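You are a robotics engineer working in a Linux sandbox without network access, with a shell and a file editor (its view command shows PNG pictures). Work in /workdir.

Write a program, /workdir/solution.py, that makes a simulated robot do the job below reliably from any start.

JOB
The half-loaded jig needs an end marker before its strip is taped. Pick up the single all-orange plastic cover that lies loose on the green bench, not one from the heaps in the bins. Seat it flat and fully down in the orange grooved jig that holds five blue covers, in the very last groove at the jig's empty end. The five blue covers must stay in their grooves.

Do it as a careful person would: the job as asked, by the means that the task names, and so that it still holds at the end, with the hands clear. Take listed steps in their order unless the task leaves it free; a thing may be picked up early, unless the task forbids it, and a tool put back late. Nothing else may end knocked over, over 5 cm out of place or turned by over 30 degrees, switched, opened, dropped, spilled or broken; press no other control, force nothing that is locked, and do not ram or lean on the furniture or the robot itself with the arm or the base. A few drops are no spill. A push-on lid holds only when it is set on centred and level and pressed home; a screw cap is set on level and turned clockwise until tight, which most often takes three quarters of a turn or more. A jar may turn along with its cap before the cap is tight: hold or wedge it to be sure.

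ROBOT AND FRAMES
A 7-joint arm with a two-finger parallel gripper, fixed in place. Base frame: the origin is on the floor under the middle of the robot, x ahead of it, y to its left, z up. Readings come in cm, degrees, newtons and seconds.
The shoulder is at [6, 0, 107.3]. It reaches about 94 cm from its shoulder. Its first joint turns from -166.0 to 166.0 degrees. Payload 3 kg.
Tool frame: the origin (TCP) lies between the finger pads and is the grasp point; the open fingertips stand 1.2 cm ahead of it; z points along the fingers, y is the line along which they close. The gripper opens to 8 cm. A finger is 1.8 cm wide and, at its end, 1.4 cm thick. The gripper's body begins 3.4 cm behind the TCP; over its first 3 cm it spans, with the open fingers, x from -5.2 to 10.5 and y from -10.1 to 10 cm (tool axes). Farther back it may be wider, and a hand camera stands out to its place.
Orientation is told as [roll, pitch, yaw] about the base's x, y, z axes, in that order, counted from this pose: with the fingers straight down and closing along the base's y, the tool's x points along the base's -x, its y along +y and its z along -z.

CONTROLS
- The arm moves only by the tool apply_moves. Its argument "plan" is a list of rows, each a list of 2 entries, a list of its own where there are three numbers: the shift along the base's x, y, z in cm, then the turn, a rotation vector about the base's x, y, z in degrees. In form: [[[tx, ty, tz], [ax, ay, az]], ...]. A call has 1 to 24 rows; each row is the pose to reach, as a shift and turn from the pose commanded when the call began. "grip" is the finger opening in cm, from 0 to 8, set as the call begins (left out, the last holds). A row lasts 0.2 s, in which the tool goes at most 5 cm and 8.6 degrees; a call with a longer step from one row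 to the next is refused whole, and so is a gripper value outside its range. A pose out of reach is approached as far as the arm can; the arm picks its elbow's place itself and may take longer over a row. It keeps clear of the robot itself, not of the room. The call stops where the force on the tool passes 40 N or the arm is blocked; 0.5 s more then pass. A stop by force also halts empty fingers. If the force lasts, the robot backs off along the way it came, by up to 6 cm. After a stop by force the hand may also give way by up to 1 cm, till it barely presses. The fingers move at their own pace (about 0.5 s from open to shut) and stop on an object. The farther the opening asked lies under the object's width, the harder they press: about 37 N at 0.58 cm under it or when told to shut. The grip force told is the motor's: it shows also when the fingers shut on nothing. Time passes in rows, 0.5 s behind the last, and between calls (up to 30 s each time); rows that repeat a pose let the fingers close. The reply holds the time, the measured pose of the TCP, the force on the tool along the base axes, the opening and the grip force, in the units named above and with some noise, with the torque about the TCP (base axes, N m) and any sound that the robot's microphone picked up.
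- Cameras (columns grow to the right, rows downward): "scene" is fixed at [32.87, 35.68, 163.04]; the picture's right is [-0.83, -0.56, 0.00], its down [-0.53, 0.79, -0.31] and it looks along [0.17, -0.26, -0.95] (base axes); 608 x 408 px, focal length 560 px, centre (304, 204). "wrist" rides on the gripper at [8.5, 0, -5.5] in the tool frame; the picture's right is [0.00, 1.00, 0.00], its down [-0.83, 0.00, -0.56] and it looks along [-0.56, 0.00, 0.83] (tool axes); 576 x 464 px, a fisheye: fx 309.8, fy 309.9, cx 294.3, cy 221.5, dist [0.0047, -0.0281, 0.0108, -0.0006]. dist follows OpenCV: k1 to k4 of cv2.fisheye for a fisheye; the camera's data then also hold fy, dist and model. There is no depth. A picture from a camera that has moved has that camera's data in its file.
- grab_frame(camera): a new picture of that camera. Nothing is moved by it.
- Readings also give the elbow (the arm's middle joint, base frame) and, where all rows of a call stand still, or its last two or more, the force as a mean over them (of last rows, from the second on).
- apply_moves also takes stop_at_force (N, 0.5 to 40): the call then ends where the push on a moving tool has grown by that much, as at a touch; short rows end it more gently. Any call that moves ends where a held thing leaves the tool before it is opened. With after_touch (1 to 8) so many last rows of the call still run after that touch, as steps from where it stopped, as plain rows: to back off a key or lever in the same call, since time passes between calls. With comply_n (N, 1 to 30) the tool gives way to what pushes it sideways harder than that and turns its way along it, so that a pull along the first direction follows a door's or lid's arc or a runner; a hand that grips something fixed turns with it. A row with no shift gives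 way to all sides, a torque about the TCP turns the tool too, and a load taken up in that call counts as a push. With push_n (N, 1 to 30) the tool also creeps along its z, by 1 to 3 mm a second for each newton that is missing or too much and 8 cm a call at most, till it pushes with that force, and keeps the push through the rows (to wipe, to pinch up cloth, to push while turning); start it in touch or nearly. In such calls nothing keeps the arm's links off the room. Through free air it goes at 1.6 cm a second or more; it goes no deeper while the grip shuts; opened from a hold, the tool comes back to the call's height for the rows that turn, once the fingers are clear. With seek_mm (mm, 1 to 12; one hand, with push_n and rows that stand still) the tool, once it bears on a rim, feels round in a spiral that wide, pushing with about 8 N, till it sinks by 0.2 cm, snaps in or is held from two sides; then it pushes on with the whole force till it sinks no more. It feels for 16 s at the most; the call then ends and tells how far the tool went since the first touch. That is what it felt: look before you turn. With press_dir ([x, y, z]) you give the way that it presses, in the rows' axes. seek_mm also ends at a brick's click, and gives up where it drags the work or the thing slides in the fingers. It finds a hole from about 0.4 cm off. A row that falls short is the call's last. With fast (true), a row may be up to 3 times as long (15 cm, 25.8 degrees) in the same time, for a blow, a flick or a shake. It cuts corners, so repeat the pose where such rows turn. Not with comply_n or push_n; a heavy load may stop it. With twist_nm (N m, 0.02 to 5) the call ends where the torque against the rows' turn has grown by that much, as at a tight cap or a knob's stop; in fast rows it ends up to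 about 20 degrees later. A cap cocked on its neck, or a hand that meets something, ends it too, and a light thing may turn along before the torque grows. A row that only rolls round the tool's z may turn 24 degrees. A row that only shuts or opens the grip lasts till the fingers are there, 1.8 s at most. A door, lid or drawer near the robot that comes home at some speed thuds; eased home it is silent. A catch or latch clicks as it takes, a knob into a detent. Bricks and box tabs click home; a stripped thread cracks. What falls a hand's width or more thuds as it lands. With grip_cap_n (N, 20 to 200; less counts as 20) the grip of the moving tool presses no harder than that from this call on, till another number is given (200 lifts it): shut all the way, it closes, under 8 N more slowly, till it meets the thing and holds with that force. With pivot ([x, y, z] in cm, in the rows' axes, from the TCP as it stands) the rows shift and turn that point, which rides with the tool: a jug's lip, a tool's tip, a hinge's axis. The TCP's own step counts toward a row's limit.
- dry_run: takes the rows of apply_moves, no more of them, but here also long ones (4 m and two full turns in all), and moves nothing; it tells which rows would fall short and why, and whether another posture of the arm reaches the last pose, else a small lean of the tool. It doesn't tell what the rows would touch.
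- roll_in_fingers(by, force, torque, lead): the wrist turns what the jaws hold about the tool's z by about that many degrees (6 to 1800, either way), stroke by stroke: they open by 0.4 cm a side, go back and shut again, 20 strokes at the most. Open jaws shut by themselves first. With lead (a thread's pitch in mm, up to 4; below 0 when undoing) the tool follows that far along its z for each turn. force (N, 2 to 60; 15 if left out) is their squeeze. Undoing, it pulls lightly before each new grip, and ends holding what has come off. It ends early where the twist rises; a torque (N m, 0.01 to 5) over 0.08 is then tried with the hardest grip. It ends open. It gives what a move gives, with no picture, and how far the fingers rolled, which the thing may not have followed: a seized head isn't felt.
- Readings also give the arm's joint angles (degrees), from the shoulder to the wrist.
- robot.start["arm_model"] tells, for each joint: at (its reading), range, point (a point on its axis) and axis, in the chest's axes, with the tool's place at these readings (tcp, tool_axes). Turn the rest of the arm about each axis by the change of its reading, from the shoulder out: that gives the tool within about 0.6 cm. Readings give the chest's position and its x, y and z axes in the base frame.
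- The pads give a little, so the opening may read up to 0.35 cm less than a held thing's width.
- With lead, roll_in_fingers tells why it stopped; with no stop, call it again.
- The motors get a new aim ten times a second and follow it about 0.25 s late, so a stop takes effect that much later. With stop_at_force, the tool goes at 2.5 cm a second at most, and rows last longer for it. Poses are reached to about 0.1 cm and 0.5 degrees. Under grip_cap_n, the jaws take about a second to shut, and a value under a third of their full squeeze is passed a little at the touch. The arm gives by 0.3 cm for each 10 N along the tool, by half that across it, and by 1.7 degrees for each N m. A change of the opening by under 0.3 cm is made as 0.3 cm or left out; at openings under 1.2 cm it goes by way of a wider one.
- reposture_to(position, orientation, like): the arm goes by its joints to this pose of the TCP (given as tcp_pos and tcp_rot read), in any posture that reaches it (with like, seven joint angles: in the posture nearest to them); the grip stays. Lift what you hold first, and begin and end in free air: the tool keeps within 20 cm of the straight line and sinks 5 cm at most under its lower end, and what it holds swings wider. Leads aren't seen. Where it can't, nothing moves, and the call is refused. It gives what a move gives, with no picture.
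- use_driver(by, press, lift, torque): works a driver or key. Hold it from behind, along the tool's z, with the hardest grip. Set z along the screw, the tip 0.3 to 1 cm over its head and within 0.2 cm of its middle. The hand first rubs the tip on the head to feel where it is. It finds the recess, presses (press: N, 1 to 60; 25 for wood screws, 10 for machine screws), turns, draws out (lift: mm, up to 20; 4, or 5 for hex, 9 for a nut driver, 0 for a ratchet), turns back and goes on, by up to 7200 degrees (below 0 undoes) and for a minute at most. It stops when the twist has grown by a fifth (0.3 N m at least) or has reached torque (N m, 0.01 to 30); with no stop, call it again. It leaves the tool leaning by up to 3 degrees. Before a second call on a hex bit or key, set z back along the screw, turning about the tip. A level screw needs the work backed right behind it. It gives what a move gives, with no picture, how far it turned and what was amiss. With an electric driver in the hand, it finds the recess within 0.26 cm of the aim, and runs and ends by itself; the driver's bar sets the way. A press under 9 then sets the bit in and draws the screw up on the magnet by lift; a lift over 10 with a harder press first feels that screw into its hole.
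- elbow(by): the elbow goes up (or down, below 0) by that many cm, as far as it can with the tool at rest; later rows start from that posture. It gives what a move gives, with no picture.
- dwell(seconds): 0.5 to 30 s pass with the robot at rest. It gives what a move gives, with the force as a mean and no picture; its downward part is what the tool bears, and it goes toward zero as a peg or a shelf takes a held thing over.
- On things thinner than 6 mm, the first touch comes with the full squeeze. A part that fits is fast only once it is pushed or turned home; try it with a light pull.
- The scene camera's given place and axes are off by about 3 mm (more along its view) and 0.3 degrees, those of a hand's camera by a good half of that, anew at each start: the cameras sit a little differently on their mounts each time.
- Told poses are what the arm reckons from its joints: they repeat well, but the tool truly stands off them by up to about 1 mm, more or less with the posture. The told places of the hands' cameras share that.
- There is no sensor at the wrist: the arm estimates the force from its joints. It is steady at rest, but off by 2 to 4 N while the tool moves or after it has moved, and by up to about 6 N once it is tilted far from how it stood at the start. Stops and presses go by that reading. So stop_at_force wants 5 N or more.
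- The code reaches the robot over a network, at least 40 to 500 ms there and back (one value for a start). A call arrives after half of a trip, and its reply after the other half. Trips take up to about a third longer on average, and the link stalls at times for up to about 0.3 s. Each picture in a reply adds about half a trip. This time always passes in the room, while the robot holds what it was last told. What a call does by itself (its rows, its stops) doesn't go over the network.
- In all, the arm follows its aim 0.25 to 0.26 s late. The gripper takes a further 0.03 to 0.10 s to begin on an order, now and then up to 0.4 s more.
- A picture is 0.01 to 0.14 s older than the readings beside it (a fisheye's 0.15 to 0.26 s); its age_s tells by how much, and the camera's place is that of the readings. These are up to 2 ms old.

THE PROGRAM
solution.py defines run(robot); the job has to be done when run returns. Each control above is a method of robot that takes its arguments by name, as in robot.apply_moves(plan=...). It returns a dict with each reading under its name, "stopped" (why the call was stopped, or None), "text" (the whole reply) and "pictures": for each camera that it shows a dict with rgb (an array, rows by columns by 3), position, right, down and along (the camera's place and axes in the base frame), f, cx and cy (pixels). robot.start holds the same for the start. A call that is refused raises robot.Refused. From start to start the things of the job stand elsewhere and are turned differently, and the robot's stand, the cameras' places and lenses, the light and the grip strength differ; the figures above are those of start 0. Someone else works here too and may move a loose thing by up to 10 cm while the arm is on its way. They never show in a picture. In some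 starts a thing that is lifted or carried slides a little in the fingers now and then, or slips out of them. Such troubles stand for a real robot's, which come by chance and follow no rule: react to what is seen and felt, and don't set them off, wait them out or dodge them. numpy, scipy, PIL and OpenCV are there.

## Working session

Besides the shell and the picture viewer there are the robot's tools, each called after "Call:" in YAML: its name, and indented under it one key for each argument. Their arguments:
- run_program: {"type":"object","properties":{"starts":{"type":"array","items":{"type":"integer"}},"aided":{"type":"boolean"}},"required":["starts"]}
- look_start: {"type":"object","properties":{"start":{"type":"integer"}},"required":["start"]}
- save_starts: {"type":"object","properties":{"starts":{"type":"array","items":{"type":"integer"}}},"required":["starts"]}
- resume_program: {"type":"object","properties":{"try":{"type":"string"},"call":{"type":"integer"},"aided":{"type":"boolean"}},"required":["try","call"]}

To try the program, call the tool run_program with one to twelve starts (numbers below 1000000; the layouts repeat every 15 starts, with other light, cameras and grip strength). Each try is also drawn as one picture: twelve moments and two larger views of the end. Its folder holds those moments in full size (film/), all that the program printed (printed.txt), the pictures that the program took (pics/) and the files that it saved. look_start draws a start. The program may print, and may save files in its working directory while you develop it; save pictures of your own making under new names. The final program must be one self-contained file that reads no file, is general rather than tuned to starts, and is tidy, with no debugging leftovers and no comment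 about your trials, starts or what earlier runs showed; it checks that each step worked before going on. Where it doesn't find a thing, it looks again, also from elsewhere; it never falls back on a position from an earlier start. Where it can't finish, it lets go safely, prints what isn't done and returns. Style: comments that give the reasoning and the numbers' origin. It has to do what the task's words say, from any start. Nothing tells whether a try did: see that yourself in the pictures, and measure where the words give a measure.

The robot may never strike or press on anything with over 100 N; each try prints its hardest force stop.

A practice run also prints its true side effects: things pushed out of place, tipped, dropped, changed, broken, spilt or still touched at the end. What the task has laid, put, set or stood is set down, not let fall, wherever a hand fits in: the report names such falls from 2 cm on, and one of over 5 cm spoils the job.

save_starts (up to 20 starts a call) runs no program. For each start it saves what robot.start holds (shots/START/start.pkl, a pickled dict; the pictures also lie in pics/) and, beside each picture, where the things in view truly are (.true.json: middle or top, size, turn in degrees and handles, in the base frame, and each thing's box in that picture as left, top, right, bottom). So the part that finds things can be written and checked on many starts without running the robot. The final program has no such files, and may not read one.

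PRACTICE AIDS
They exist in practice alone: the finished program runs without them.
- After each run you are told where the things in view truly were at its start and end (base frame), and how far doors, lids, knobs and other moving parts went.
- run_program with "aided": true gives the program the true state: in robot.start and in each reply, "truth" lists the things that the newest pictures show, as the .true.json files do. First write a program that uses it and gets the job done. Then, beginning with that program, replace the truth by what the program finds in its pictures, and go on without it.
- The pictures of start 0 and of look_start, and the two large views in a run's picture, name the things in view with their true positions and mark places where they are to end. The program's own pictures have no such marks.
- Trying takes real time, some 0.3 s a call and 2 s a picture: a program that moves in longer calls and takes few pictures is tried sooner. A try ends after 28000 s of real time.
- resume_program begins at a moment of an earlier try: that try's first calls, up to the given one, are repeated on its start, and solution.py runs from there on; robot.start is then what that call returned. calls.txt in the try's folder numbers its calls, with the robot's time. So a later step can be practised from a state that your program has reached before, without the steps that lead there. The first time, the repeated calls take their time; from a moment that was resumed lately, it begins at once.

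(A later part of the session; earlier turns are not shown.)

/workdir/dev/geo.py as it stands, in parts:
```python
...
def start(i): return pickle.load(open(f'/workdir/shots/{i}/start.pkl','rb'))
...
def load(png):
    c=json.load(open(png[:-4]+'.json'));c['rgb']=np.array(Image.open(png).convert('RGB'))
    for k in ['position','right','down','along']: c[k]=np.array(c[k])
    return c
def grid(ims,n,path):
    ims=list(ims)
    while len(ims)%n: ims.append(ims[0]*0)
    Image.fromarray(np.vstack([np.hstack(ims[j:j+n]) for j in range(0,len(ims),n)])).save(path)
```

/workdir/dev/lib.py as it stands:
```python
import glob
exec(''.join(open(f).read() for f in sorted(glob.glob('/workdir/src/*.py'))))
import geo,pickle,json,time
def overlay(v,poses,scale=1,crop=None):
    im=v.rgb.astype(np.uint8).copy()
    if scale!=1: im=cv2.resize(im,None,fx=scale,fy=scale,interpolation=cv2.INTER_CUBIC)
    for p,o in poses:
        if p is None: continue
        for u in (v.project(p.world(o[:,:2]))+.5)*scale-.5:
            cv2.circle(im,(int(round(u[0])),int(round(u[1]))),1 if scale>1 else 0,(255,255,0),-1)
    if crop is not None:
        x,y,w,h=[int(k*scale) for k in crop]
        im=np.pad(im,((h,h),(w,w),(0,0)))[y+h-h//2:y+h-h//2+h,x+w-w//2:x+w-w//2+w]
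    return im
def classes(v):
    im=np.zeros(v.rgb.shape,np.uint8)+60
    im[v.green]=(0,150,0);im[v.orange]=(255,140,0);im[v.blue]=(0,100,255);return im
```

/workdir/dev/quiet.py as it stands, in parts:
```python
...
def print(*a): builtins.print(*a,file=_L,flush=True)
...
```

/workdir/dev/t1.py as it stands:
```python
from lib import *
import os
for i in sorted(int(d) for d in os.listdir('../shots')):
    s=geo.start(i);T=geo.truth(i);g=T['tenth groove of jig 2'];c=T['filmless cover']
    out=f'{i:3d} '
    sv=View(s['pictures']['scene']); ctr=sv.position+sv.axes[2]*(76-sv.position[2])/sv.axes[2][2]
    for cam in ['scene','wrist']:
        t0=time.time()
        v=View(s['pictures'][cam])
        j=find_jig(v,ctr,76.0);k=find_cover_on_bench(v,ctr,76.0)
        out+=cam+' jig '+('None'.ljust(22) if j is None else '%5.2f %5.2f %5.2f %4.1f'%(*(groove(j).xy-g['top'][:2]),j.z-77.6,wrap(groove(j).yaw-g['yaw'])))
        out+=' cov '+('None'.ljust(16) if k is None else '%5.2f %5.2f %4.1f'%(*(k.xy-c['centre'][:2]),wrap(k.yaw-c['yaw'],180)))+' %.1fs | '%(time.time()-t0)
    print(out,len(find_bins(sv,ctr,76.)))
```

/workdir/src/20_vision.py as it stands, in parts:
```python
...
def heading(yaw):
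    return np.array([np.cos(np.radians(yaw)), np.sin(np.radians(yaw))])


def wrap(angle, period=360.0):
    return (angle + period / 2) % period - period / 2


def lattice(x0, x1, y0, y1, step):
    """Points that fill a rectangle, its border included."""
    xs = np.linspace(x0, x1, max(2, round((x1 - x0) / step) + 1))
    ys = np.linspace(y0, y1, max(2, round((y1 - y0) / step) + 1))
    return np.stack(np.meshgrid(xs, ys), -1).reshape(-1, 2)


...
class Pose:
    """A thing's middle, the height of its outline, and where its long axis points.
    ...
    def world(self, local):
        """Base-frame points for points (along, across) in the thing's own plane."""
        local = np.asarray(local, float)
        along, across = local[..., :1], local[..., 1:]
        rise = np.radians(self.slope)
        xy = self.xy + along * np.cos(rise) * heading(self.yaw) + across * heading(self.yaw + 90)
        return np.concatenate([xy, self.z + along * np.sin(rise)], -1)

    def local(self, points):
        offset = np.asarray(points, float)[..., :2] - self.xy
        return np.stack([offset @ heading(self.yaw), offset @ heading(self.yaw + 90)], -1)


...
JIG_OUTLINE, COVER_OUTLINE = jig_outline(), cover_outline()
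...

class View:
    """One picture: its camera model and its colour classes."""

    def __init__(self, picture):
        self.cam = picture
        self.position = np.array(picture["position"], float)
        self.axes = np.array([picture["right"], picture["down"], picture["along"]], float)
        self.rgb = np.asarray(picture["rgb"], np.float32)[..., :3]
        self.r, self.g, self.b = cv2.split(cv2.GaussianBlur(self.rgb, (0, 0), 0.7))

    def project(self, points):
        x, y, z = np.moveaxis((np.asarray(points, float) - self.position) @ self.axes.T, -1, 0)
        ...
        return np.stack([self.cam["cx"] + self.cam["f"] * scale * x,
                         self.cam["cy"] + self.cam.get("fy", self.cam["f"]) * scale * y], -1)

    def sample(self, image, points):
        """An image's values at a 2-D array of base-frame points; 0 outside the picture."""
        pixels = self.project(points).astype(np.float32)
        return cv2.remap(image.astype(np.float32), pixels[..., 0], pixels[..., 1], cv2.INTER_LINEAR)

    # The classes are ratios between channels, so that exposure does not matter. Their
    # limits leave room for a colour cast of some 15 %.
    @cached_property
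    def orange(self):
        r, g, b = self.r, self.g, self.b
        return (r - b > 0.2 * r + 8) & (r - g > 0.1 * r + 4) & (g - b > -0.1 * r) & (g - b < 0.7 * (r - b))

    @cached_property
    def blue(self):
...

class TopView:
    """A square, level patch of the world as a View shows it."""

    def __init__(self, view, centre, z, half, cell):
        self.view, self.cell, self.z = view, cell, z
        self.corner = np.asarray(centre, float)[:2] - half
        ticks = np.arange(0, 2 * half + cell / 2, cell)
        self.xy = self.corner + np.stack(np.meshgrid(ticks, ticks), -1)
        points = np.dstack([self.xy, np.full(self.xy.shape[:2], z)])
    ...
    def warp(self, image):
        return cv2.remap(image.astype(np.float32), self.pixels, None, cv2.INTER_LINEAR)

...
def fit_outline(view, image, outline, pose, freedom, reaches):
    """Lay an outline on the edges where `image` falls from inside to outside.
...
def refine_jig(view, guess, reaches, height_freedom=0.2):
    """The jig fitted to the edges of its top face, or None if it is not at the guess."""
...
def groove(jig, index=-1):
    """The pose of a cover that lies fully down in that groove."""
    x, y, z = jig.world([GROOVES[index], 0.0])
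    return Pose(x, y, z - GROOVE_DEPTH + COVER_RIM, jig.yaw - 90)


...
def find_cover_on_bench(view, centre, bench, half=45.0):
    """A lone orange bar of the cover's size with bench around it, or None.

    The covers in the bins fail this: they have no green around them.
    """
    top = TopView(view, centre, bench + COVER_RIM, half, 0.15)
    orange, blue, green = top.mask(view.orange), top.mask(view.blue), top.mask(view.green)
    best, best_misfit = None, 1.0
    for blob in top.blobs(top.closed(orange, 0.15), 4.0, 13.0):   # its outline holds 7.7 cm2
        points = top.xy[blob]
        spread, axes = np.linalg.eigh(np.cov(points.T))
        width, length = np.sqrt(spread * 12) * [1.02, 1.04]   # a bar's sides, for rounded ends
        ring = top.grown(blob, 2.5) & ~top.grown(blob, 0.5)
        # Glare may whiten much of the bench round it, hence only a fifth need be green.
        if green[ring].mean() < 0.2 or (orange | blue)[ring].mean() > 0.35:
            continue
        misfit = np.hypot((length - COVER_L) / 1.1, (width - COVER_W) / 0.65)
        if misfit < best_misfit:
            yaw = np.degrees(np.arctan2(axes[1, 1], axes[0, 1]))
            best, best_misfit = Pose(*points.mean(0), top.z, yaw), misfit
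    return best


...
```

View /workdir/dev/o.png

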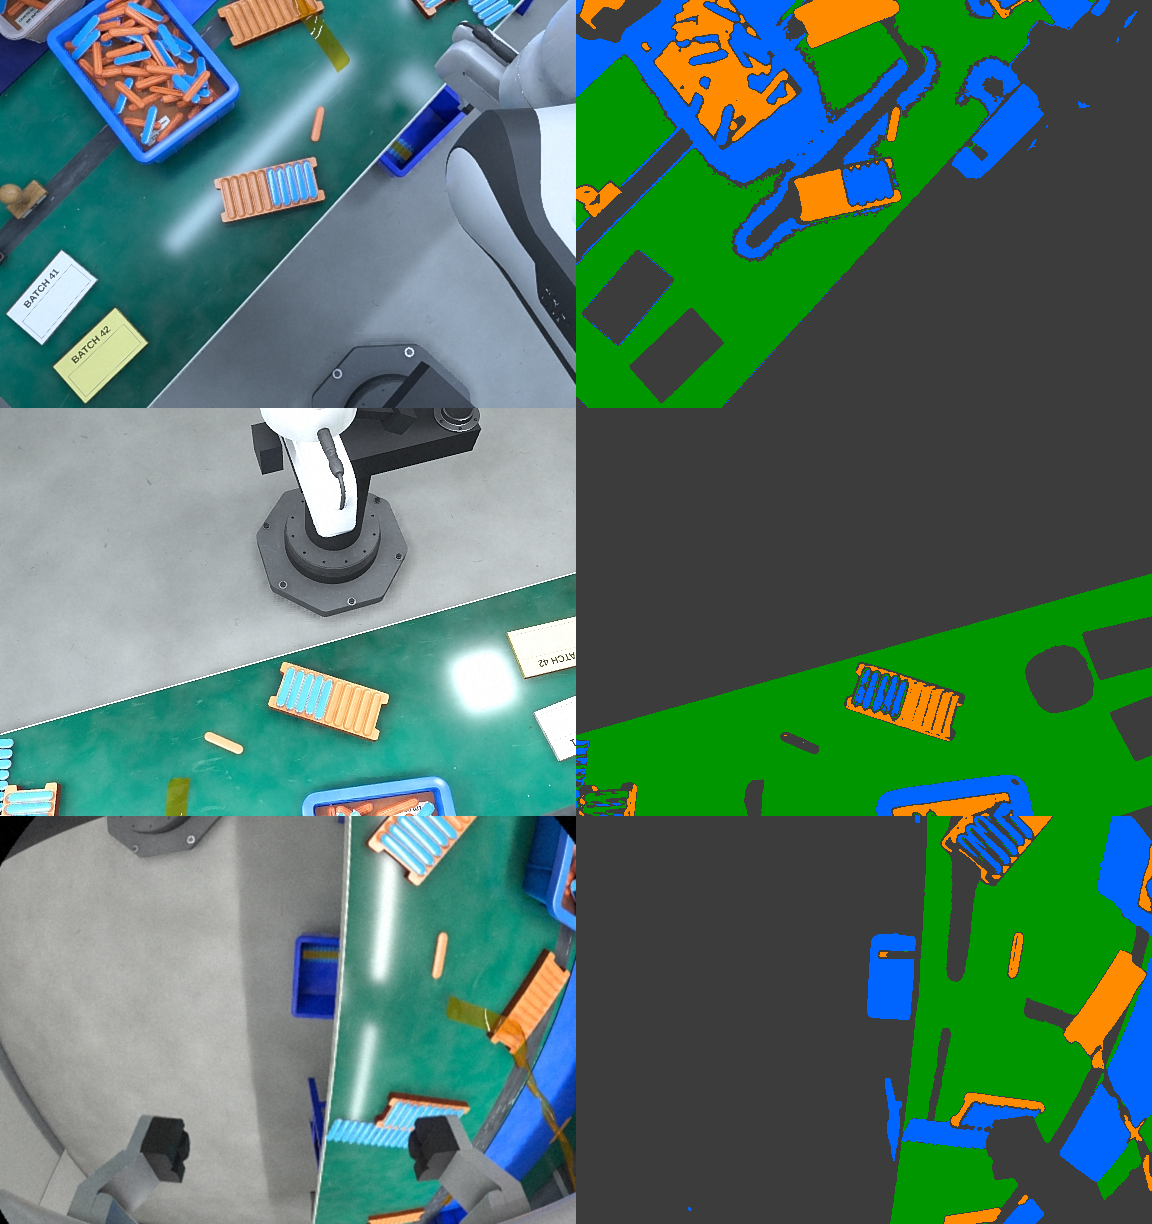

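View /workdir/dev/o1.png

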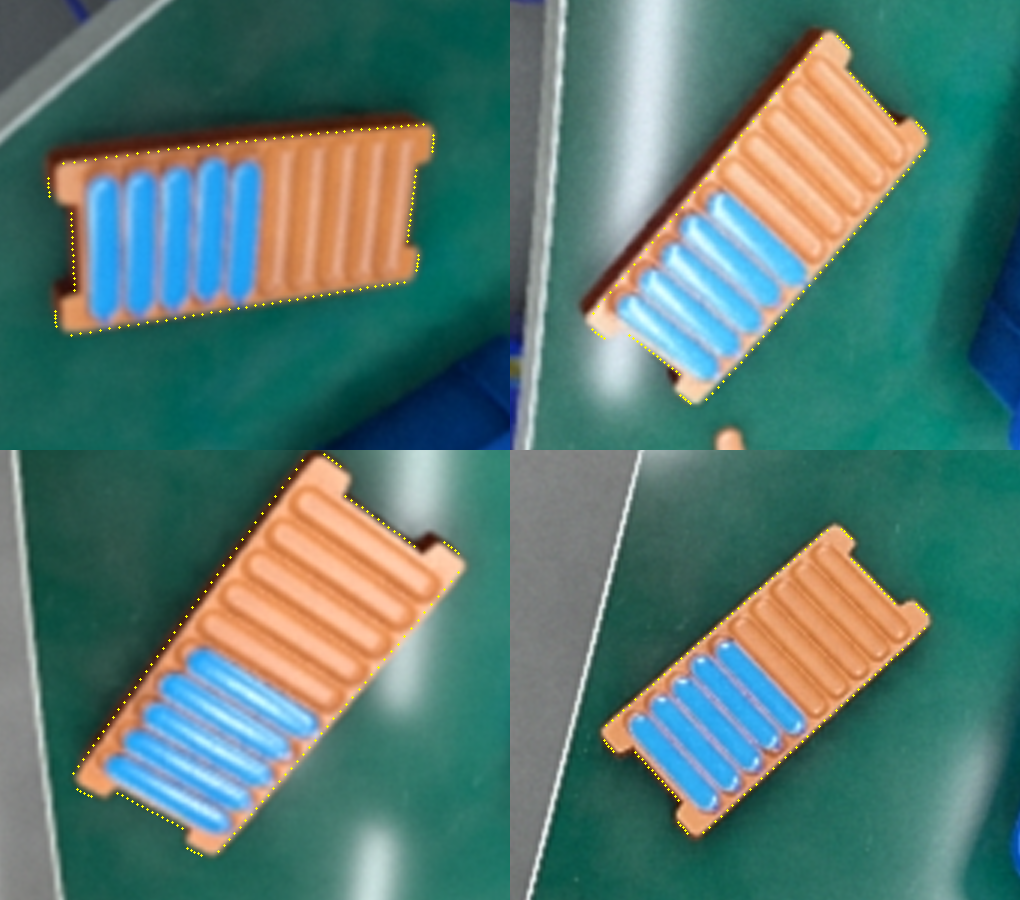

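```bash
cd /workdir; python3 - <<'E'
p='src/20_vision.py';s=open(p).read()
s=s.replace('''class View:
    """One picture: its camera model and its colour classes."""

    def __init__(self, picture):''','''def white_balance(picture):
    """Channel gains that make the picture's dull parts (floor, arm, fingers) grey."""
    rgb = cv2.blur(np.asarray(picture["rgb"], np.float32)[..., :3], (5, 5)).reshape(-1, 3)
    high, low = rgb.max(1), rgb.min(1)
    dull = rgb[(high - low < 0.35 * high) & (high > 50) & (high < 235)]
    if len(dull) < 2000:
        return np.ones(3, np.float32)
    return np.median(dull.mean(1, keepdims=True) / dull, axis=0)


class View:
    """One picture: its camera model and its colour classes."""

    def __init__(self, picture, gains):''')
s=s.replace('''np.float32)[..., :3]
        self.r,''','''np.float32)[..., :3] * gains
        self.r,''')
a=s.index('    # The classes are ratios');b=s.index('class TopView')
s=s[:a]+'''    # The classes are ratios between channels, so that exposure matters little. Orange is
    # kept wide, since it turns pale yellow where it is overexposed.
    @cached_property
    def orange(self):
        r, g, b = self.r, self.g, self.b
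        return (r - b > 0.13 * r + 10) & (r - g > 0.15 * (r - b)) & (g - b > -0.1 * r)

    @cached_property
    def blue(self):
        return (self.b - self.r > 0.2 * self.b + 10) & (self.b - self.g > 0.08 * (self.b - self.r))

    @cached_property
    def green(self):
        return (self.g - self.r > 0.15 * self.g + 3) & (self.g > self.b)

    @cached_property
    def linear(self):
        """The colours in linear light (display gamma 2.2), where white sheen just adds."""
        return (self.rgb / 255) ** 2.2

    @cached_property
    def warmth(self):
        """High on lit orange; low on the jig's shaded walls, the bench and its glare."""
        r, _, b = cv2.split(self.linear)
        return r - b

    @cached_property
    def hue(self):
        """0 for red, 1 for yellow."""
        r, g, b = cv2.split(cv2.GaussianBlur(self.linear, (0, 0), 1.0))
        return (g - b) / np.maximum(r - b, 1e-4)


'''+s[b:]
s=s.replace('''        if green[ring].mean() < 0.2 or (orange | blue)[ring].mean() > 0.35:
            continue
        misfit = np.hypot((length - COVER_L) / 1.1, (width - COVER_W) / 0.65)
''','''        if green[ring].mean() < 0.2:
            continue
        # A jig's side wall is an orange bar too, but darker than the bench.
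        if np.median(red_level[blob]) < np.median(green_level[ring & green]):
            continue
        clutter = (orange | blue)[ring].mean()
        misfit = np.linalg.norm([(length - COVER_L) / 1.1, (width - COVER_W) / 0.65, clutter / 0.5])
''')
s=s.replace('''    best, best_misfit = None, 1.0
''','''    red_level, green_level = top.warp(view.r), top.warp(view.g)
    best, best_misfit = None, 1.0
''')
open(p,'w').write(s)
E
cd dev; cat >> lib.py <<'E'
def SV(i,cam):
    p=geo.start(i)['pictures'][cam]; return View(p,white_balance(p))
E
sed -i "s/View(s\['pictures'\]\['scene'\])/SV(i,'scene')/; s/View(s\['pictures'\]\[cam\])/SV(i,cam)/" t1.py; python3 t1.py
```

```text
  0 scene jig -0.12  0.45 -0.03  0.7 cov -0.10  0.57  0.4 0.2s | wrist jig -0.09 -0.06 -0.08  0.6 cov -0.13 -0.04  0.1 0.3s |  1
  1 scene jig -0.14  0.14 -0.02  0.5 cov -0.11  0.11  0.6 0.2s | wrist jig -0.07  0.21 -0.12  0.6 cov -0.30  0.17  1.8 0.2s |  0
  2 scene jig -0.08 -0.42 -0.07  0.3 cov -0.09 -0.51  0.8 0.2s | wrist jig  0.06  0.12 -0.22  0.5 cov -0.14 -0.17  0.4 0.2s |  1
  3 scene jig -0.74 -0.31  0.20  0.7 cov -0.64 -0.26 -0.1 0.1s | wrist jig -0.21 -0.11 -0.11  0.7 cov -0.35 -0.18  0.7 0.2s |  1
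  4 scene jig  0.11  0.24  0.02 -0.3 cov  0.15  0.31  0.4 0.2s | wrist jig  0.22 -0.06 -0.23 -0.3 cov  0.00  0.05  0.4 0.2s |  1
  5 scene jig  0.26 -0.63 -0.08  0.7 cov  0.26 -0.66 -0.1 0.2s | wrist jig None                   cov None             0.2s |  2
  6 scene jig  0.13 -0.11 -0.10  0.6 cov  0.12 -0.11  0.3 0.2s | wrist jig None                   cov None             0.2s |  2
  7 scene jig -0.52  0.04 -0.12  0.5 cov -0.50 -0.05  0.7 0.2s | wrist jig None                   cov -0.38  0.44  0.3 0.2s |  1
  8 scene jig -0.22  0.12  0.00  0.4 cov -0.21  0.04 -0.6 0.2s | wrist jig None                   cov -0.00  0.04 -0.1 0.2s |  1
  9 scene jig -0.11  0.05 -0.05  0.5 cov -0.10  0.02 -0.7 0.2s | wrist jig  0.07  0.07 -0.09  0.6 cov  0.11 -0.03 -0.9 0.2s |  1
 10 scene jig -0.65 -0.18 -0.03  0.8 cov -0.63 -0.13  0.1 0.2s | wrist jig None                   cov -0.29  0.09  0.6 0.2s |  1
 11 scene jig -0.14 -0.50  0.08  0.4 cov -0.13 -0.58 -0.5 0.2s | wrist jig -0.39  0.05  0.06  0.6 cov -0.28  0.04  1.5 0.2s |  1
 12 scene jig -0.04 -0.04  0.21  0.8 cov  0.04  0.04 -0.3 0.1s | wrist jig -0.14 -0.02  0.23  0.4 cov -0.03  0.06 -2.0 0.2s |  1
 13 scene jig -0.08  0.13 -0.35  0.8 cov -0.20  0.26  0.4 0.2s | wrist jig  0.00  0.01  0.06  0.5 cov  0.13 -0.00 -0.0 0.3s |  0
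 14 scene jig None                   cov -0.07 -0.05  0.2 0.2s | wrist jig -0.34 -0.23  0.05  0.6 cov -0.38 -0.20  0.3 0.3s |  1
 15 scene jig  0.65 -0.11 -0.17 -0.4 cov  0.55  0.06 -1.2 0.2s | wrist jig None                   cov None             0.1s |  1
 16 scene jig  0.38 -0.27  0.23  0.5 cov  0.40 -0.40  0.6 0.2s | wrist jig None                   cov  0.01 -0.45  0.5 0.2s |  0
 17 scene jig  0.51  0.26 -0.14  0.7 cov  0.47  0.35  0.3 0.2s | wrist jig None                   cov  0.12 -0.06  0.2 0.3s |  1
 18 scene jig  0.09 -0.25  0.13  0.7 cov  0.14 -0.24  0.3 0.1s | wrist jig None                   cov  0.03 -0.16 -0.1 0.2s |  1
 19 scene jig  0.08 -0.29  0.04 -0.9 cov  0.01 -0.36  0.0 0.2s | wrist jig  0.30  0.01 -0.22 -0.6 cov  0.13 -0.15  0.3 0.1s |  1
```

Call:
save_starts:
  starts: [20,21,22,23,24,25,26,27,28,29,30,31,32,33,34,35,36,37,38,39]

```text
shots/20: start.pkl, pics/000_scene.true.json, pics/000_wrist.true.json
shots/21: start.pkl, pics/000_scene.true.json, pics/000_wrist.true.json
shots/22: start.pkl, pics/000_scene.true.json, pics/000_wrist.true.json
shots/23: start.pkl, pics/000_scene.true.json, pics/000_wrist.true.json
shots/24: start.pkl, pics/000_scene.true.json, pics/000_wrist.true.json
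shots/25: start.pkl, pics/000_scene.true.json, pics/000_wrist.true.json
shots/26: start.pkl, pics/000_scene.true.json, pics/000_wrist.true.json
shots/27: start.pkl, pics/000_scene.true.json, pics/000_wrist.true.json
shots/28: start.pkl, pics/000_scene.true.json, pics/000_wrist.true.json
shots/29: start.pkl, pics/000_scene.true.json, pics/000_wrist.true.json
shots/30: start.pkl, pics/000_scene.true.json, pics/000_wrist.true.json
shots/31: start.pkl, pics/000_scene.true.json, pics/000_wrist.true.json
shots/32: start.pkl, pics/000_scene.true.json, pics/000_wrist.true.json
shots/33: start.pkl, pics/000_scene.true.json, pics/000_wrist.true.json
shots/34: start.pkl, pics/000_scene.true.json, pics/000_wrist.true.json
shots/35: start.pkl, pics/000_scene.true.json, pics/000_wrist.true.json
shots/36: start.pkl, pics/000_scene.true.json, pics/000_wrist.true.json
shots/37: start.pkl, pics/000_scene.true.json, pics/000_wrist.true.json
shots/38: start.pkl, pics/000_scene.true.json, pics/000_wrist.true.json
shots/39: start.pkl, pics/000_scene.true.json, pics/000_wrist.true.json
```

Call:
save_starts:
  starts: [40,41,42,43,44,45,46,47,48,49,50,51,52,53,54,55,56,57,58,59]

```text
shots/40: start.pkl, pics/000_scene.true.json, pics/000_wrist.true.json
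shots/41: start.pkl, pics/000_scene.true.json, pics/000_wrist.true.json
shots/42: start.pkl, pics/000_scene.true.json, pics/000_wrist.true.json
shots/43: start.pkl, pics/000_scene.true.json, pics/000_wrist.true.json
shots/44: start.pkl, pics/000_scene.true.json, pics/000_wrist.true.json
shots/45: start.pkl, pics/000_scene.true.json, pics/000_wrist.true.json
shots/46: start.pkl, pics/000_scene.true.json, pics/000_wrist.true.json
shots/47: start.pkl, pics/000_scene.true.json, pics/000_wrist.true.json
shots/48: start.pkl, pics/000_scene.true.json, pics/000_wrist.true.json
shots/49: start.pkl, pics/000_scene.true.json, pics/000_wrist.true.json
shots/50: start.pkl, pics/000_scene.true.json, pics/000_wrist.true.json
shots/51: start.pkl, pics/000_scene.true.json, pics/000_wrist.true.json
shots/52: start.pkl, pics/000_scene.true.json, pics/000_wrist.true.json
shots/53: start.pkl, pics/000_scene.true.json, pics/000_wrist.true.json
shots/54: start.pkl, pics/000_scene.true.json, pics/000_wrist.true.json
shots/55: start.pkl, pics/000_scene.true.json, pics/000_wrist.true.json
shots/56: start.pkl, pics/000_scene.true.json, pics/000_wrist.true.json
shots/57: start.pkl, pics/000_scene.true.json, pics/000_wrist.true.json
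shots/58: start.pkl, pics/000_scene.true.json, pics/000_wrist.true.json
shots/59: start.pkl, pics/000_scene.true.json, pics/000_wrist.true.json
```

```bash
cd /workdir/dev; sed -i "s/for i in sorted(int(d) for d in os.listdir('..\/shots')):/for i in range(20,60):/; s/g=T\['tenth groove of jig 2'\];c=T\['filmless cover'\]/T={**geo.truth(i%15),**T};g=T['tenth groove of jig 2'];c=T['filmless cover']/" t1.py; python3 t1.py | cut -c1-130 | awk '{ $1=$1; print }' | sed 's/ 0\.[0-9]s//g'
```

```text
20 scene jig -0.33 -0.17 -0.07 0.9 cov -0.31 -0.09 0.5 | wrist jig -0.12 -0.10 0.14 0.4 cov -0.02 -0.13 0.3 | 1
21 scene jig 0.76 -0.47 -0.20 0.4 cov 0.65 -0.55 -0.6 | wrist jig -0.08 -0.10 0.02 0.4 cov -0.16 -0.20 0.0 | 1
22 scene jig 0.68 -0.40 0.18 0.6 cov 0.74 -0.40 0.9 | wrist jig -0.19 -0.16 0.03 0.6 cov -0.13 -0.23 1.0 | 1
23 scene jig 0.41 -0.55 -0.01 0.3 cov 0.41 -0.65 -0.7 | wrist jig 0.02 0.10 -0.14 0.2 cov -0.06 0.01 1.3 | 1
24 scene jig -0.20 -0.16 -0.12 0.4 cov -0.21 -0.19 -0.6 | wrist jig None cov -0.01 -0.25 -0.8 | 1
25 scene jig -0.05 -0.52 0.13 0.3 cov -0.00 -0.60 -0.3 | wrist jig 0.12 -0.14 -0.10 0.1 cov 0.30 -0.33 3.4 | 1
26 scene jig 0.46 -0.36 -0.08 0.3 cov 0.48 -0.49 -0.6 | wrist jig 0.11 -0.02 -0.06 0.5 cov 0.13 -0.12 0.3 | 1
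27 scene jig -0.24 -0.02 0.13 0.5 cov -0.21 0.01 -0.2 | wrist jig -0.30 -0.02 0.08 0.9 cov -46.16 3.72 -21.5 | 2
28 scene jig -0.15 -1.04 0.20 0.7 cov -0.15 -1.16 1.5 | wrist jig None cov None | 1
29 scene jig 0.04 0.02 0.05 0.9 cov 0.08 0.11 0.4 | wrist jig -0.13 -0.05 -0.01 0.2 cov -0.22 -0.23 -0.3 | 0
30 scene jig None cov 0.44 -0.13 -0.9 | wrist jig 0.05 -0.18 0.27 0.6 cov 0.34 -0.29 -1.1 | 1
31 scene jig 0.51 -0.07 0.00 0.5 cov 0.58 -0.09 0.2 | wrist jig None cov 0.23 -0.11 -0.3 | 1
32 scene jig 0.12 0.33 0.20 0.7 cov 0.21 0.47 0.8 | wrist jig 0.19 0.15 -0.20 0.6 cov 0.02 0.17 0.2 | 2
33 scene jig -0.24 0.47 0.13 0.9 cov -0.17 0.56 0.4 | wrist jig None cov -0.17 -0.01 0.3 | 1
34 scene jig -0.26 0.41 -0.07 0.5 cov -0.43 0.47 -0.7 | wrist jig None cov 0.15 0.30 0.6 | 3
35 scene jig -0.15 0.21 -0.04 0.6 cov -0.14 0.19 -0.0 | wrist jig None cov None | 1
36 scene jig 0.04 -0.11 -0.01 0.5 cov 0.08 -0.15 -0.5 | wrist jig None cov 0.05 -0.05 -0.7 | 0
37 scene jig 0.44 0.09 -0.26 0.5 cov 0.32 -0.00 0.3 | wrist jig None cov None | 1
38 scene jig -0.33 -0.12 -0.13 0.4 cov -0.48 -0.17 -0.5 | wrist jig None cov -0.28 -0.17 -0.2 | 1
39 scene jig -0.00 -0.24 -0.06 0.6 cov -0.05 -0.22 -0.6 | wrist jig None cov -0.38 -0.00 -0.3 | 1
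40 scene jig -0.05 -0.07 0.10 0.3 cov -0.01 -0.15 -0.3 | wrist jig 0.51 -0.23 -0.20 0.4 cov None | 1
41 scene jig -0.06 0.06 0.11 0.7 cov 0.08 0.10 0.7 | wrist jig None cov -0.28 -0.02 -0.0 | 1
42 scene jig 0.29 0.62 0.14 0.7 cov 0.36 0.60 0.0 | wrist jig -0.02 0.19 -0.08 0.6 cov -0.13 0.11 -0.0 | 1
43 scene jig 0.92 -0.19 0.02 0.4 cov 0.93 -0.24 -0.6 | wrist jig 0.34 0.12 -0.11 0.4 cov None | 3
44 scene jig 0.67 0.07 0.03 0.6 cov 0.74 0.02 0.4 | wrist jig None cov -0.05 -0.49 0.8 | 1
45 scene jig 0.48 0.19 0.15 -0.5 cov 0.50 0.11 -0.9 | wrist jig None cov None | 1
46 scene jig 0.10 -0.47 0.13 0.5 cov 0.18 -0.46 0.7 | wrist jig 0.02 -0.14 -0.25 0.5 cov -0.26 -0.41 1.1 | 2
47 scene jig 0.24 0.40 -0.01 0.5 cov 0.24 0.28 -0.2 | wrist jig -0.26 0.23 0.06 0.5 cov None | 1
48 scene jig -0.21 0.02 0.16 0.7 cov -0.15 0.02 0.0 | wrist jig None cov -0.12 0.04 0.0 | 1
49 scene jig -0.15 -0.43 0.21 -0.5 cov -0.09 -0.46 -0.5 | wrist jig None cov -0.72 0.34 5.3 | 1
50 scene jig -0.24 0.41 -0.10 0.5 cov -0.28 0.35 0.2 | wrist jig None cov 0.11 0.18 0.4 | 2
51 scene jig -0.27 -0.14 0.17 0.4 cov -0.23 -0.24 -0.7 | wrist jig -0.17 -0.18 -0.09 0.6 cov -0.29 -0.20 0.3 | 1
52 scene jig 0.30 0.01 0.17 0.3 cov 0.39 -0.13 0.9 | wrist jig None cov 0.18 -0.03 0.3 | 1
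53 scene jig -0.12 0.03 0.12 0.5 cov -0.11 -0.03 -0.7 | wrist jig -0.02 -0.14 -0.17 0.8 cov None | 0
54 scene jig 0.70 -0.12 -0.11 0.6 cov 0.65 -0.10 0.4 | wrist jig 0.31 -0.31 -0.20 0.3 cov None | 1
55 scene jig 0.31 0.36 0.06 0.4 cov 0.45 0.27 0.6 | wrist jig None cov None | 1
56 scene jig 0.05 -0.46 -0.21 0.6 cov -0.02 -0.46 0.0 | wrist jig None cov -0.12 -0.05 0.1 | 2
57 scene jig 0.24 -0.30 -0.17 0.5 cov 0.07 -0.54 -0.3 | wrist jig None cov 0.05 -0.14 -0.5 | 1
58 scene jig 0.21 0.15 -0.07 0.2 cov 0.20 0.06 -0.2 | wrist jig 0.03 0.04 0.06 0.6 cov 0.06 0.12 0.1 | 0
59 scene jig 0.18 -0.13 -0.03 0.3 cov 0.18 -0.22 -0.1 | wrist jig -0.01 -0.02 0.06 0.4 cov 0.16 -0.07 -2.2 | 2
```

```bash
cd /workdir; cat >> src/20_vision.py <<'E'
def coverness(view, jig):
    """1 where a picture has the cover's colour, 0 on the jig's top and off orange.

    The cover's plastic is redder: its hue is about 0.72 of the jig's in the same light.
    """
    orange = cv2.GaussianBlur(view.orange.astype(np.float32), (0, 0), 0.8)
    if jig is None:
        return orange
    bare = jig.world(lattice(0.6, 7.2, -3.3, 3.3, 0.3))[None]
    seen = view.sample(view.orange, bare) > 0.99
    if seen.sum() < 30:
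        return orange
    jig_hue = np.percentile(view.sample(view.hue, bare)[seen], 60)
    return orange * np.clip((0.93 - view.hue / jig_hue) / 0.2, 0, 1)


def fit_cover(view, image, guess, freedom, reaches, outline=COVER_OUTLINE):
    """The cover fitted to its rim, or None if too little of the rim is where it should be."""
    cover, met = fit_outline(view, image, outline, guess, freedom, reaches)
    inside = view.sample(image, cover.world(lattice(-2.4, 2.4, -0.3, 0.3, 0.2))[None])
    return cover if met.mean() > 0.55 and inside.mean() > 0.5 else None


E
cd dev; cat > t3.py <<'E'
from lib import *
HELD=COVER_OUTLINE[(COVER_OUTLINE[:,0]<-1.0)|(COVER_OUTLINE[:,2]>0.75)]
ims=[]
for s in [0,2,3,4,7]:
  d=f'../runs/005_start{s}'
  gains=white_balance(geo.start(s)['pictures']['wrist'])
  for n in ['a1','a2','c','d','e','f','g','h','i']:
    r=pickle.load(open(f'{d}/{n}.pkl','rb'));v=View(r['pictures']['wrist'],gains)
    T={t['name']:t for t in r['truth']};c=T['filmless cover'];g=T['tenth groove of jig 2']
    tyaw=np.degrees(np.arctan2(v.axes[2][1],v.axes[2][0]))
    gy=10.6 if s in(0,4) else 55.5
    j0=Pose(*(np.array(g['top'][:2])-GROOVES[-1]*heading(gy+90)),77.6,gy+90)
    t0=time.time()
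    j=refine_jig(v,j0,(0.6,0.3,0.2)) if n>='d' else None
    zc=np.mean(c['foot_top_z'])-.25+COVER_RIM
    img=coverness(v,j)
    held=n in 'cdefg'
    k=fit_cover(v,img,Pose(*c['centre'][:2],zc,tyaw),(1,.5,.12,5,8 if held else 1e-3),(0.6,0.3,0.2),HELD if held else COVER_OUTLINE)
    G=Pose(*g['top'],gy);C=Pose(*c['centre'],tyaw)
    print(s,n.ljust(2),'jig',None if j is None else '%5.2f %5.2f z %5.2f yaw %4.1f'%(*G.local(groove(j).xy),j.z-77.6,j.yaw-90-gy),'cov',None if k is None else '%5.2f %5.2f z %5.2f yaw %4.1f sl %4.1f'%(*C.local(k.xy),k.z-zc,wrap(k.yaw-tyaw),k.slope), '' if j is None or k is None else 'rel %5.2f %5.2f'%tuple(groove(j).local(k.xy)),'%.2f'%(time.time()-t0))
    if n in 'cdeh' and s in(0,7):
        v.rgb=np.dstack([img*200]*3)*.5+v.rgb*.5
        ims.append(overlay(v,[(j,JIG_OUTLINE),(k,HELD if held else COVER_OUTLINE)],2,(285,285,170,210)))
geo.grid(ims,4,'o.png')
E
python3 t3.py
```

```text
0 a1 jig None cov -0.22  0.08 z  0.24 yaw  0.3 sl -0.0  0.05
0 a2 jig None cov -0.35  0.11 z  0.22 yaw  0.2 sl -0.0  0.03
0 c  jig None cov -0.14  0.06 z  0.00 yaw -1.6 sl  2.0  0.03
0 d  jig -0.06  0.03 z -0.02 yaw  0.1 cov -0.10  0.09 z -0.08 yaw -0.3 sl  1.4 rel -0.03  0.06 0.05
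0 e  jig None cov None  0.03
0 f  jig -0.06  0.08 z -0.03 yaw -0.0 cov -0.49  0.06 z  0.27 yaw -0.8 sl -0.7 rel -0.43 -0.02 0.04
0 g  jig -0.06  0.07 z -0.03 yaw  0.0 cov -0.49  0.11 z  0.37 yaw  0.6 sl -0.5 rel -0.42  0.04 0.03
0 h  jig -0.08  0.07 z -0.03 yaw  0.0 cov -0.39  0.10 z  0.36 yaw  0.3 sl -0.0 rel -0.31  0.02 0.03
0 i  jig -0.04  0.06 z -0.07 yaw  0.0 cov -0.25  0.06 z  0.35 yaw -0.4 sl  0.0 rel -0.21 -0.00 0.04
2 a1 jig None cov -0.04  0.00 z  0.16 yaw  0.3 sl -0.0  0.02
2 a2 jig None cov -0.10  0.03 z  0.13 yaw  0.4 sl -0.0  0.02
2 c  jig None cov  0.08 -0.01 z  0.04 yaw -0.8 sl  0.4  0.02
2 d  jig  0.14  0.09 z -0.07 yaw -0.0 cov  0.10  0.04 z -0.04 yaw -0.2 sl  1.1 rel -0.04 -0.05 0.05
2 e  jig  0.11  0.10 z -0.07 yaw -0.1 cov -0.19  0.00 z  0.14 yaw -0.3 sl -0.0 rel -0.30 -0.10 0.07
2 f  jig  0.13  0.12 z -0.03 yaw -0.1 cov -0.47  0.05 z  0.35 yaw -0.5 sl -1.4 rel -0.60 -0.06 0.05
2 g  jig  0.14  0.11 z -0.05 yaw -0.1 cov -0.33  0.05 z  0.43 yaw  0.3 sl -0.7 rel -0.52  0.02 0.04
2 h  jig  0.13  0.12 z -0.08 yaw -0.0 cov -0.13  0.07 z  0.31 yaw -0.4 sl -0.0 rel -0.32  0.03 0.05
2 i  jig  0.06  0.06 z -0.06 yaw  0.0 cov None  0.05
3 a1 jig None cov -0.30 -0.03 z  0.11 yaw  0.4 sl -0.0  0.03
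3 a2 jig None cov -0.29  0.02 z  0.18 yaw  0.3 sl -0.0  0.02
3 c  jig None cov -0.21  0.04 z  0.04 yaw  1.5 sl  0.5  0.02
3 d  jig -0.05  0.05 z -0.01 yaw  0.1 cov -0.14  0.01 z  0.02 yaw  1.8 sl  0.7 rel -0.01  0.02 0.04
3 e  jig -0.06  0.02 z -0.03 yaw  0.1 cov -0.35 -0.04 z  0.18 yaw  1.6 sl -0.3 rel -0.21 -0.00 0.05
3 f  jig -0.04  0.06 z -0.01 yaw  0.2 cov -0.49 -0.00 z  0.30 yaw  1.1 sl -1.6 rel -0.37  0.00 0.05
3 g  jig -0.04  0.05 z -0.02 yaw  0.1 cov -0.45  0.01 z  0.36 yaw  0.5 sl -0.8 rel -0.32  0.02 0.05
3 h  jig -0.04  0.01 z  0.00 yaw  0.2 cov -0.33 -0.01 z  0.34 yaw  0.3 sl -0.0 rel -0.21  0.03 0.05
3 i  jig -0.09  0.05 z -0.02 yaw  0.2 cov None  0.09
4 a1 jig None cov  0.05  0.10 z  0.16 yaw -0.3 sl -0.0  0.03
4 a2 jig None cov -0.01  0.10 z  0.11 yaw -0.3 sl -0.0  0.03
4 c  jig None cov -0.14  0.04 z  0.09 yaw -1.3 sl  0.6  0.02
4 d  jig  0.27 -0.03 z -0.20 yaw  0.1 cov  0.15 -0.08 z -0.07 yaw -0.8 sl  0.1 rel -0.00  0.02 0.04
4 e  jig  0.24 -0.16 z -0.18 yaw  0.1 cov -0.41 -0.08 z  0.29 yaw -1.9 sl -2.6 rel -0.53  0.15 0.05
4 f  jig  0.26 -0.26 z -0.21 yaw  0.0 cov -0.31 -0.06 z  0.23 yaw -0.8 sl -2.0 rel -0.45  0.28 0.06
4 g  jig  0.24 -0.01 z -0.19 yaw  0.1 cov -0.25  0.08 z  0.31 yaw  1.6 sl -0.9 rel -0.39  0.06 0.05
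4 h  jig  0.29 -0.02 z -0.19 yaw  0.1 cov -0.06  0.00 z  0.28 yaw -0.1 sl -0.0 rel -0.25  0.01 0.06
4 i  jig  0.25 -0.05 z -0.21 yaw  0.1 cov  0.08 -0.03 z  0.13 yaw -0.3 sl -0.0 rel -0.07 -0.00 0.07
7 a1 jig None cov -0.26  0.19 z  0.49 yaw  0.5 sl  0.0  0.03
7 a2 jig None cov -0.25  0.21 z  0.42 yaw  0.2 sl -0.0  0.03
7 c  jig None cov -0.07  0.14 z  0.27 yaw -1.7 sl  0.9  0.03
7 d  jig -0.19  0.30 z  0.21 yaw -0.1 cov -0.14  0.22 z  0.22 yaw -1.5 sl  1.7 rel  0.17 -0.24 0.06
7 e  jig -0.16 -0.07 z  0.20 yaw -0.1 cov -0.14  0.20 z  0.17 yaw -1.6 sl  2.1 rel  0.13  0.11 0.08
7 f  jig -0.21 -0.13 z  0.22 yaw -0.2 cov -0.59  0.22 z  0.38 yaw -2.5 sl  0.6 rel -0.18  0.25 0.06
7 g  jig -0.20  0.02 z  0.21 yaw -0.2 cov -0.65  0.28 z  0.56 yaw -0.2 sl  0.1 rel -0.23  0.29 0.07
7 h  jig -0.20 -0.00 z  0.20 yaw -0.1 cov -0.53  0.28 z  0.55 yaw -0.7 sl -0.0 rel -0.11  0.32 0.09
7 i  jig -0.25  0.30 z  0.16 yaw -0.0 cov -0.47  0.29 z  0.50 yaw -0.5 sl  0.0 rel -0.00  0.02 0.07
```

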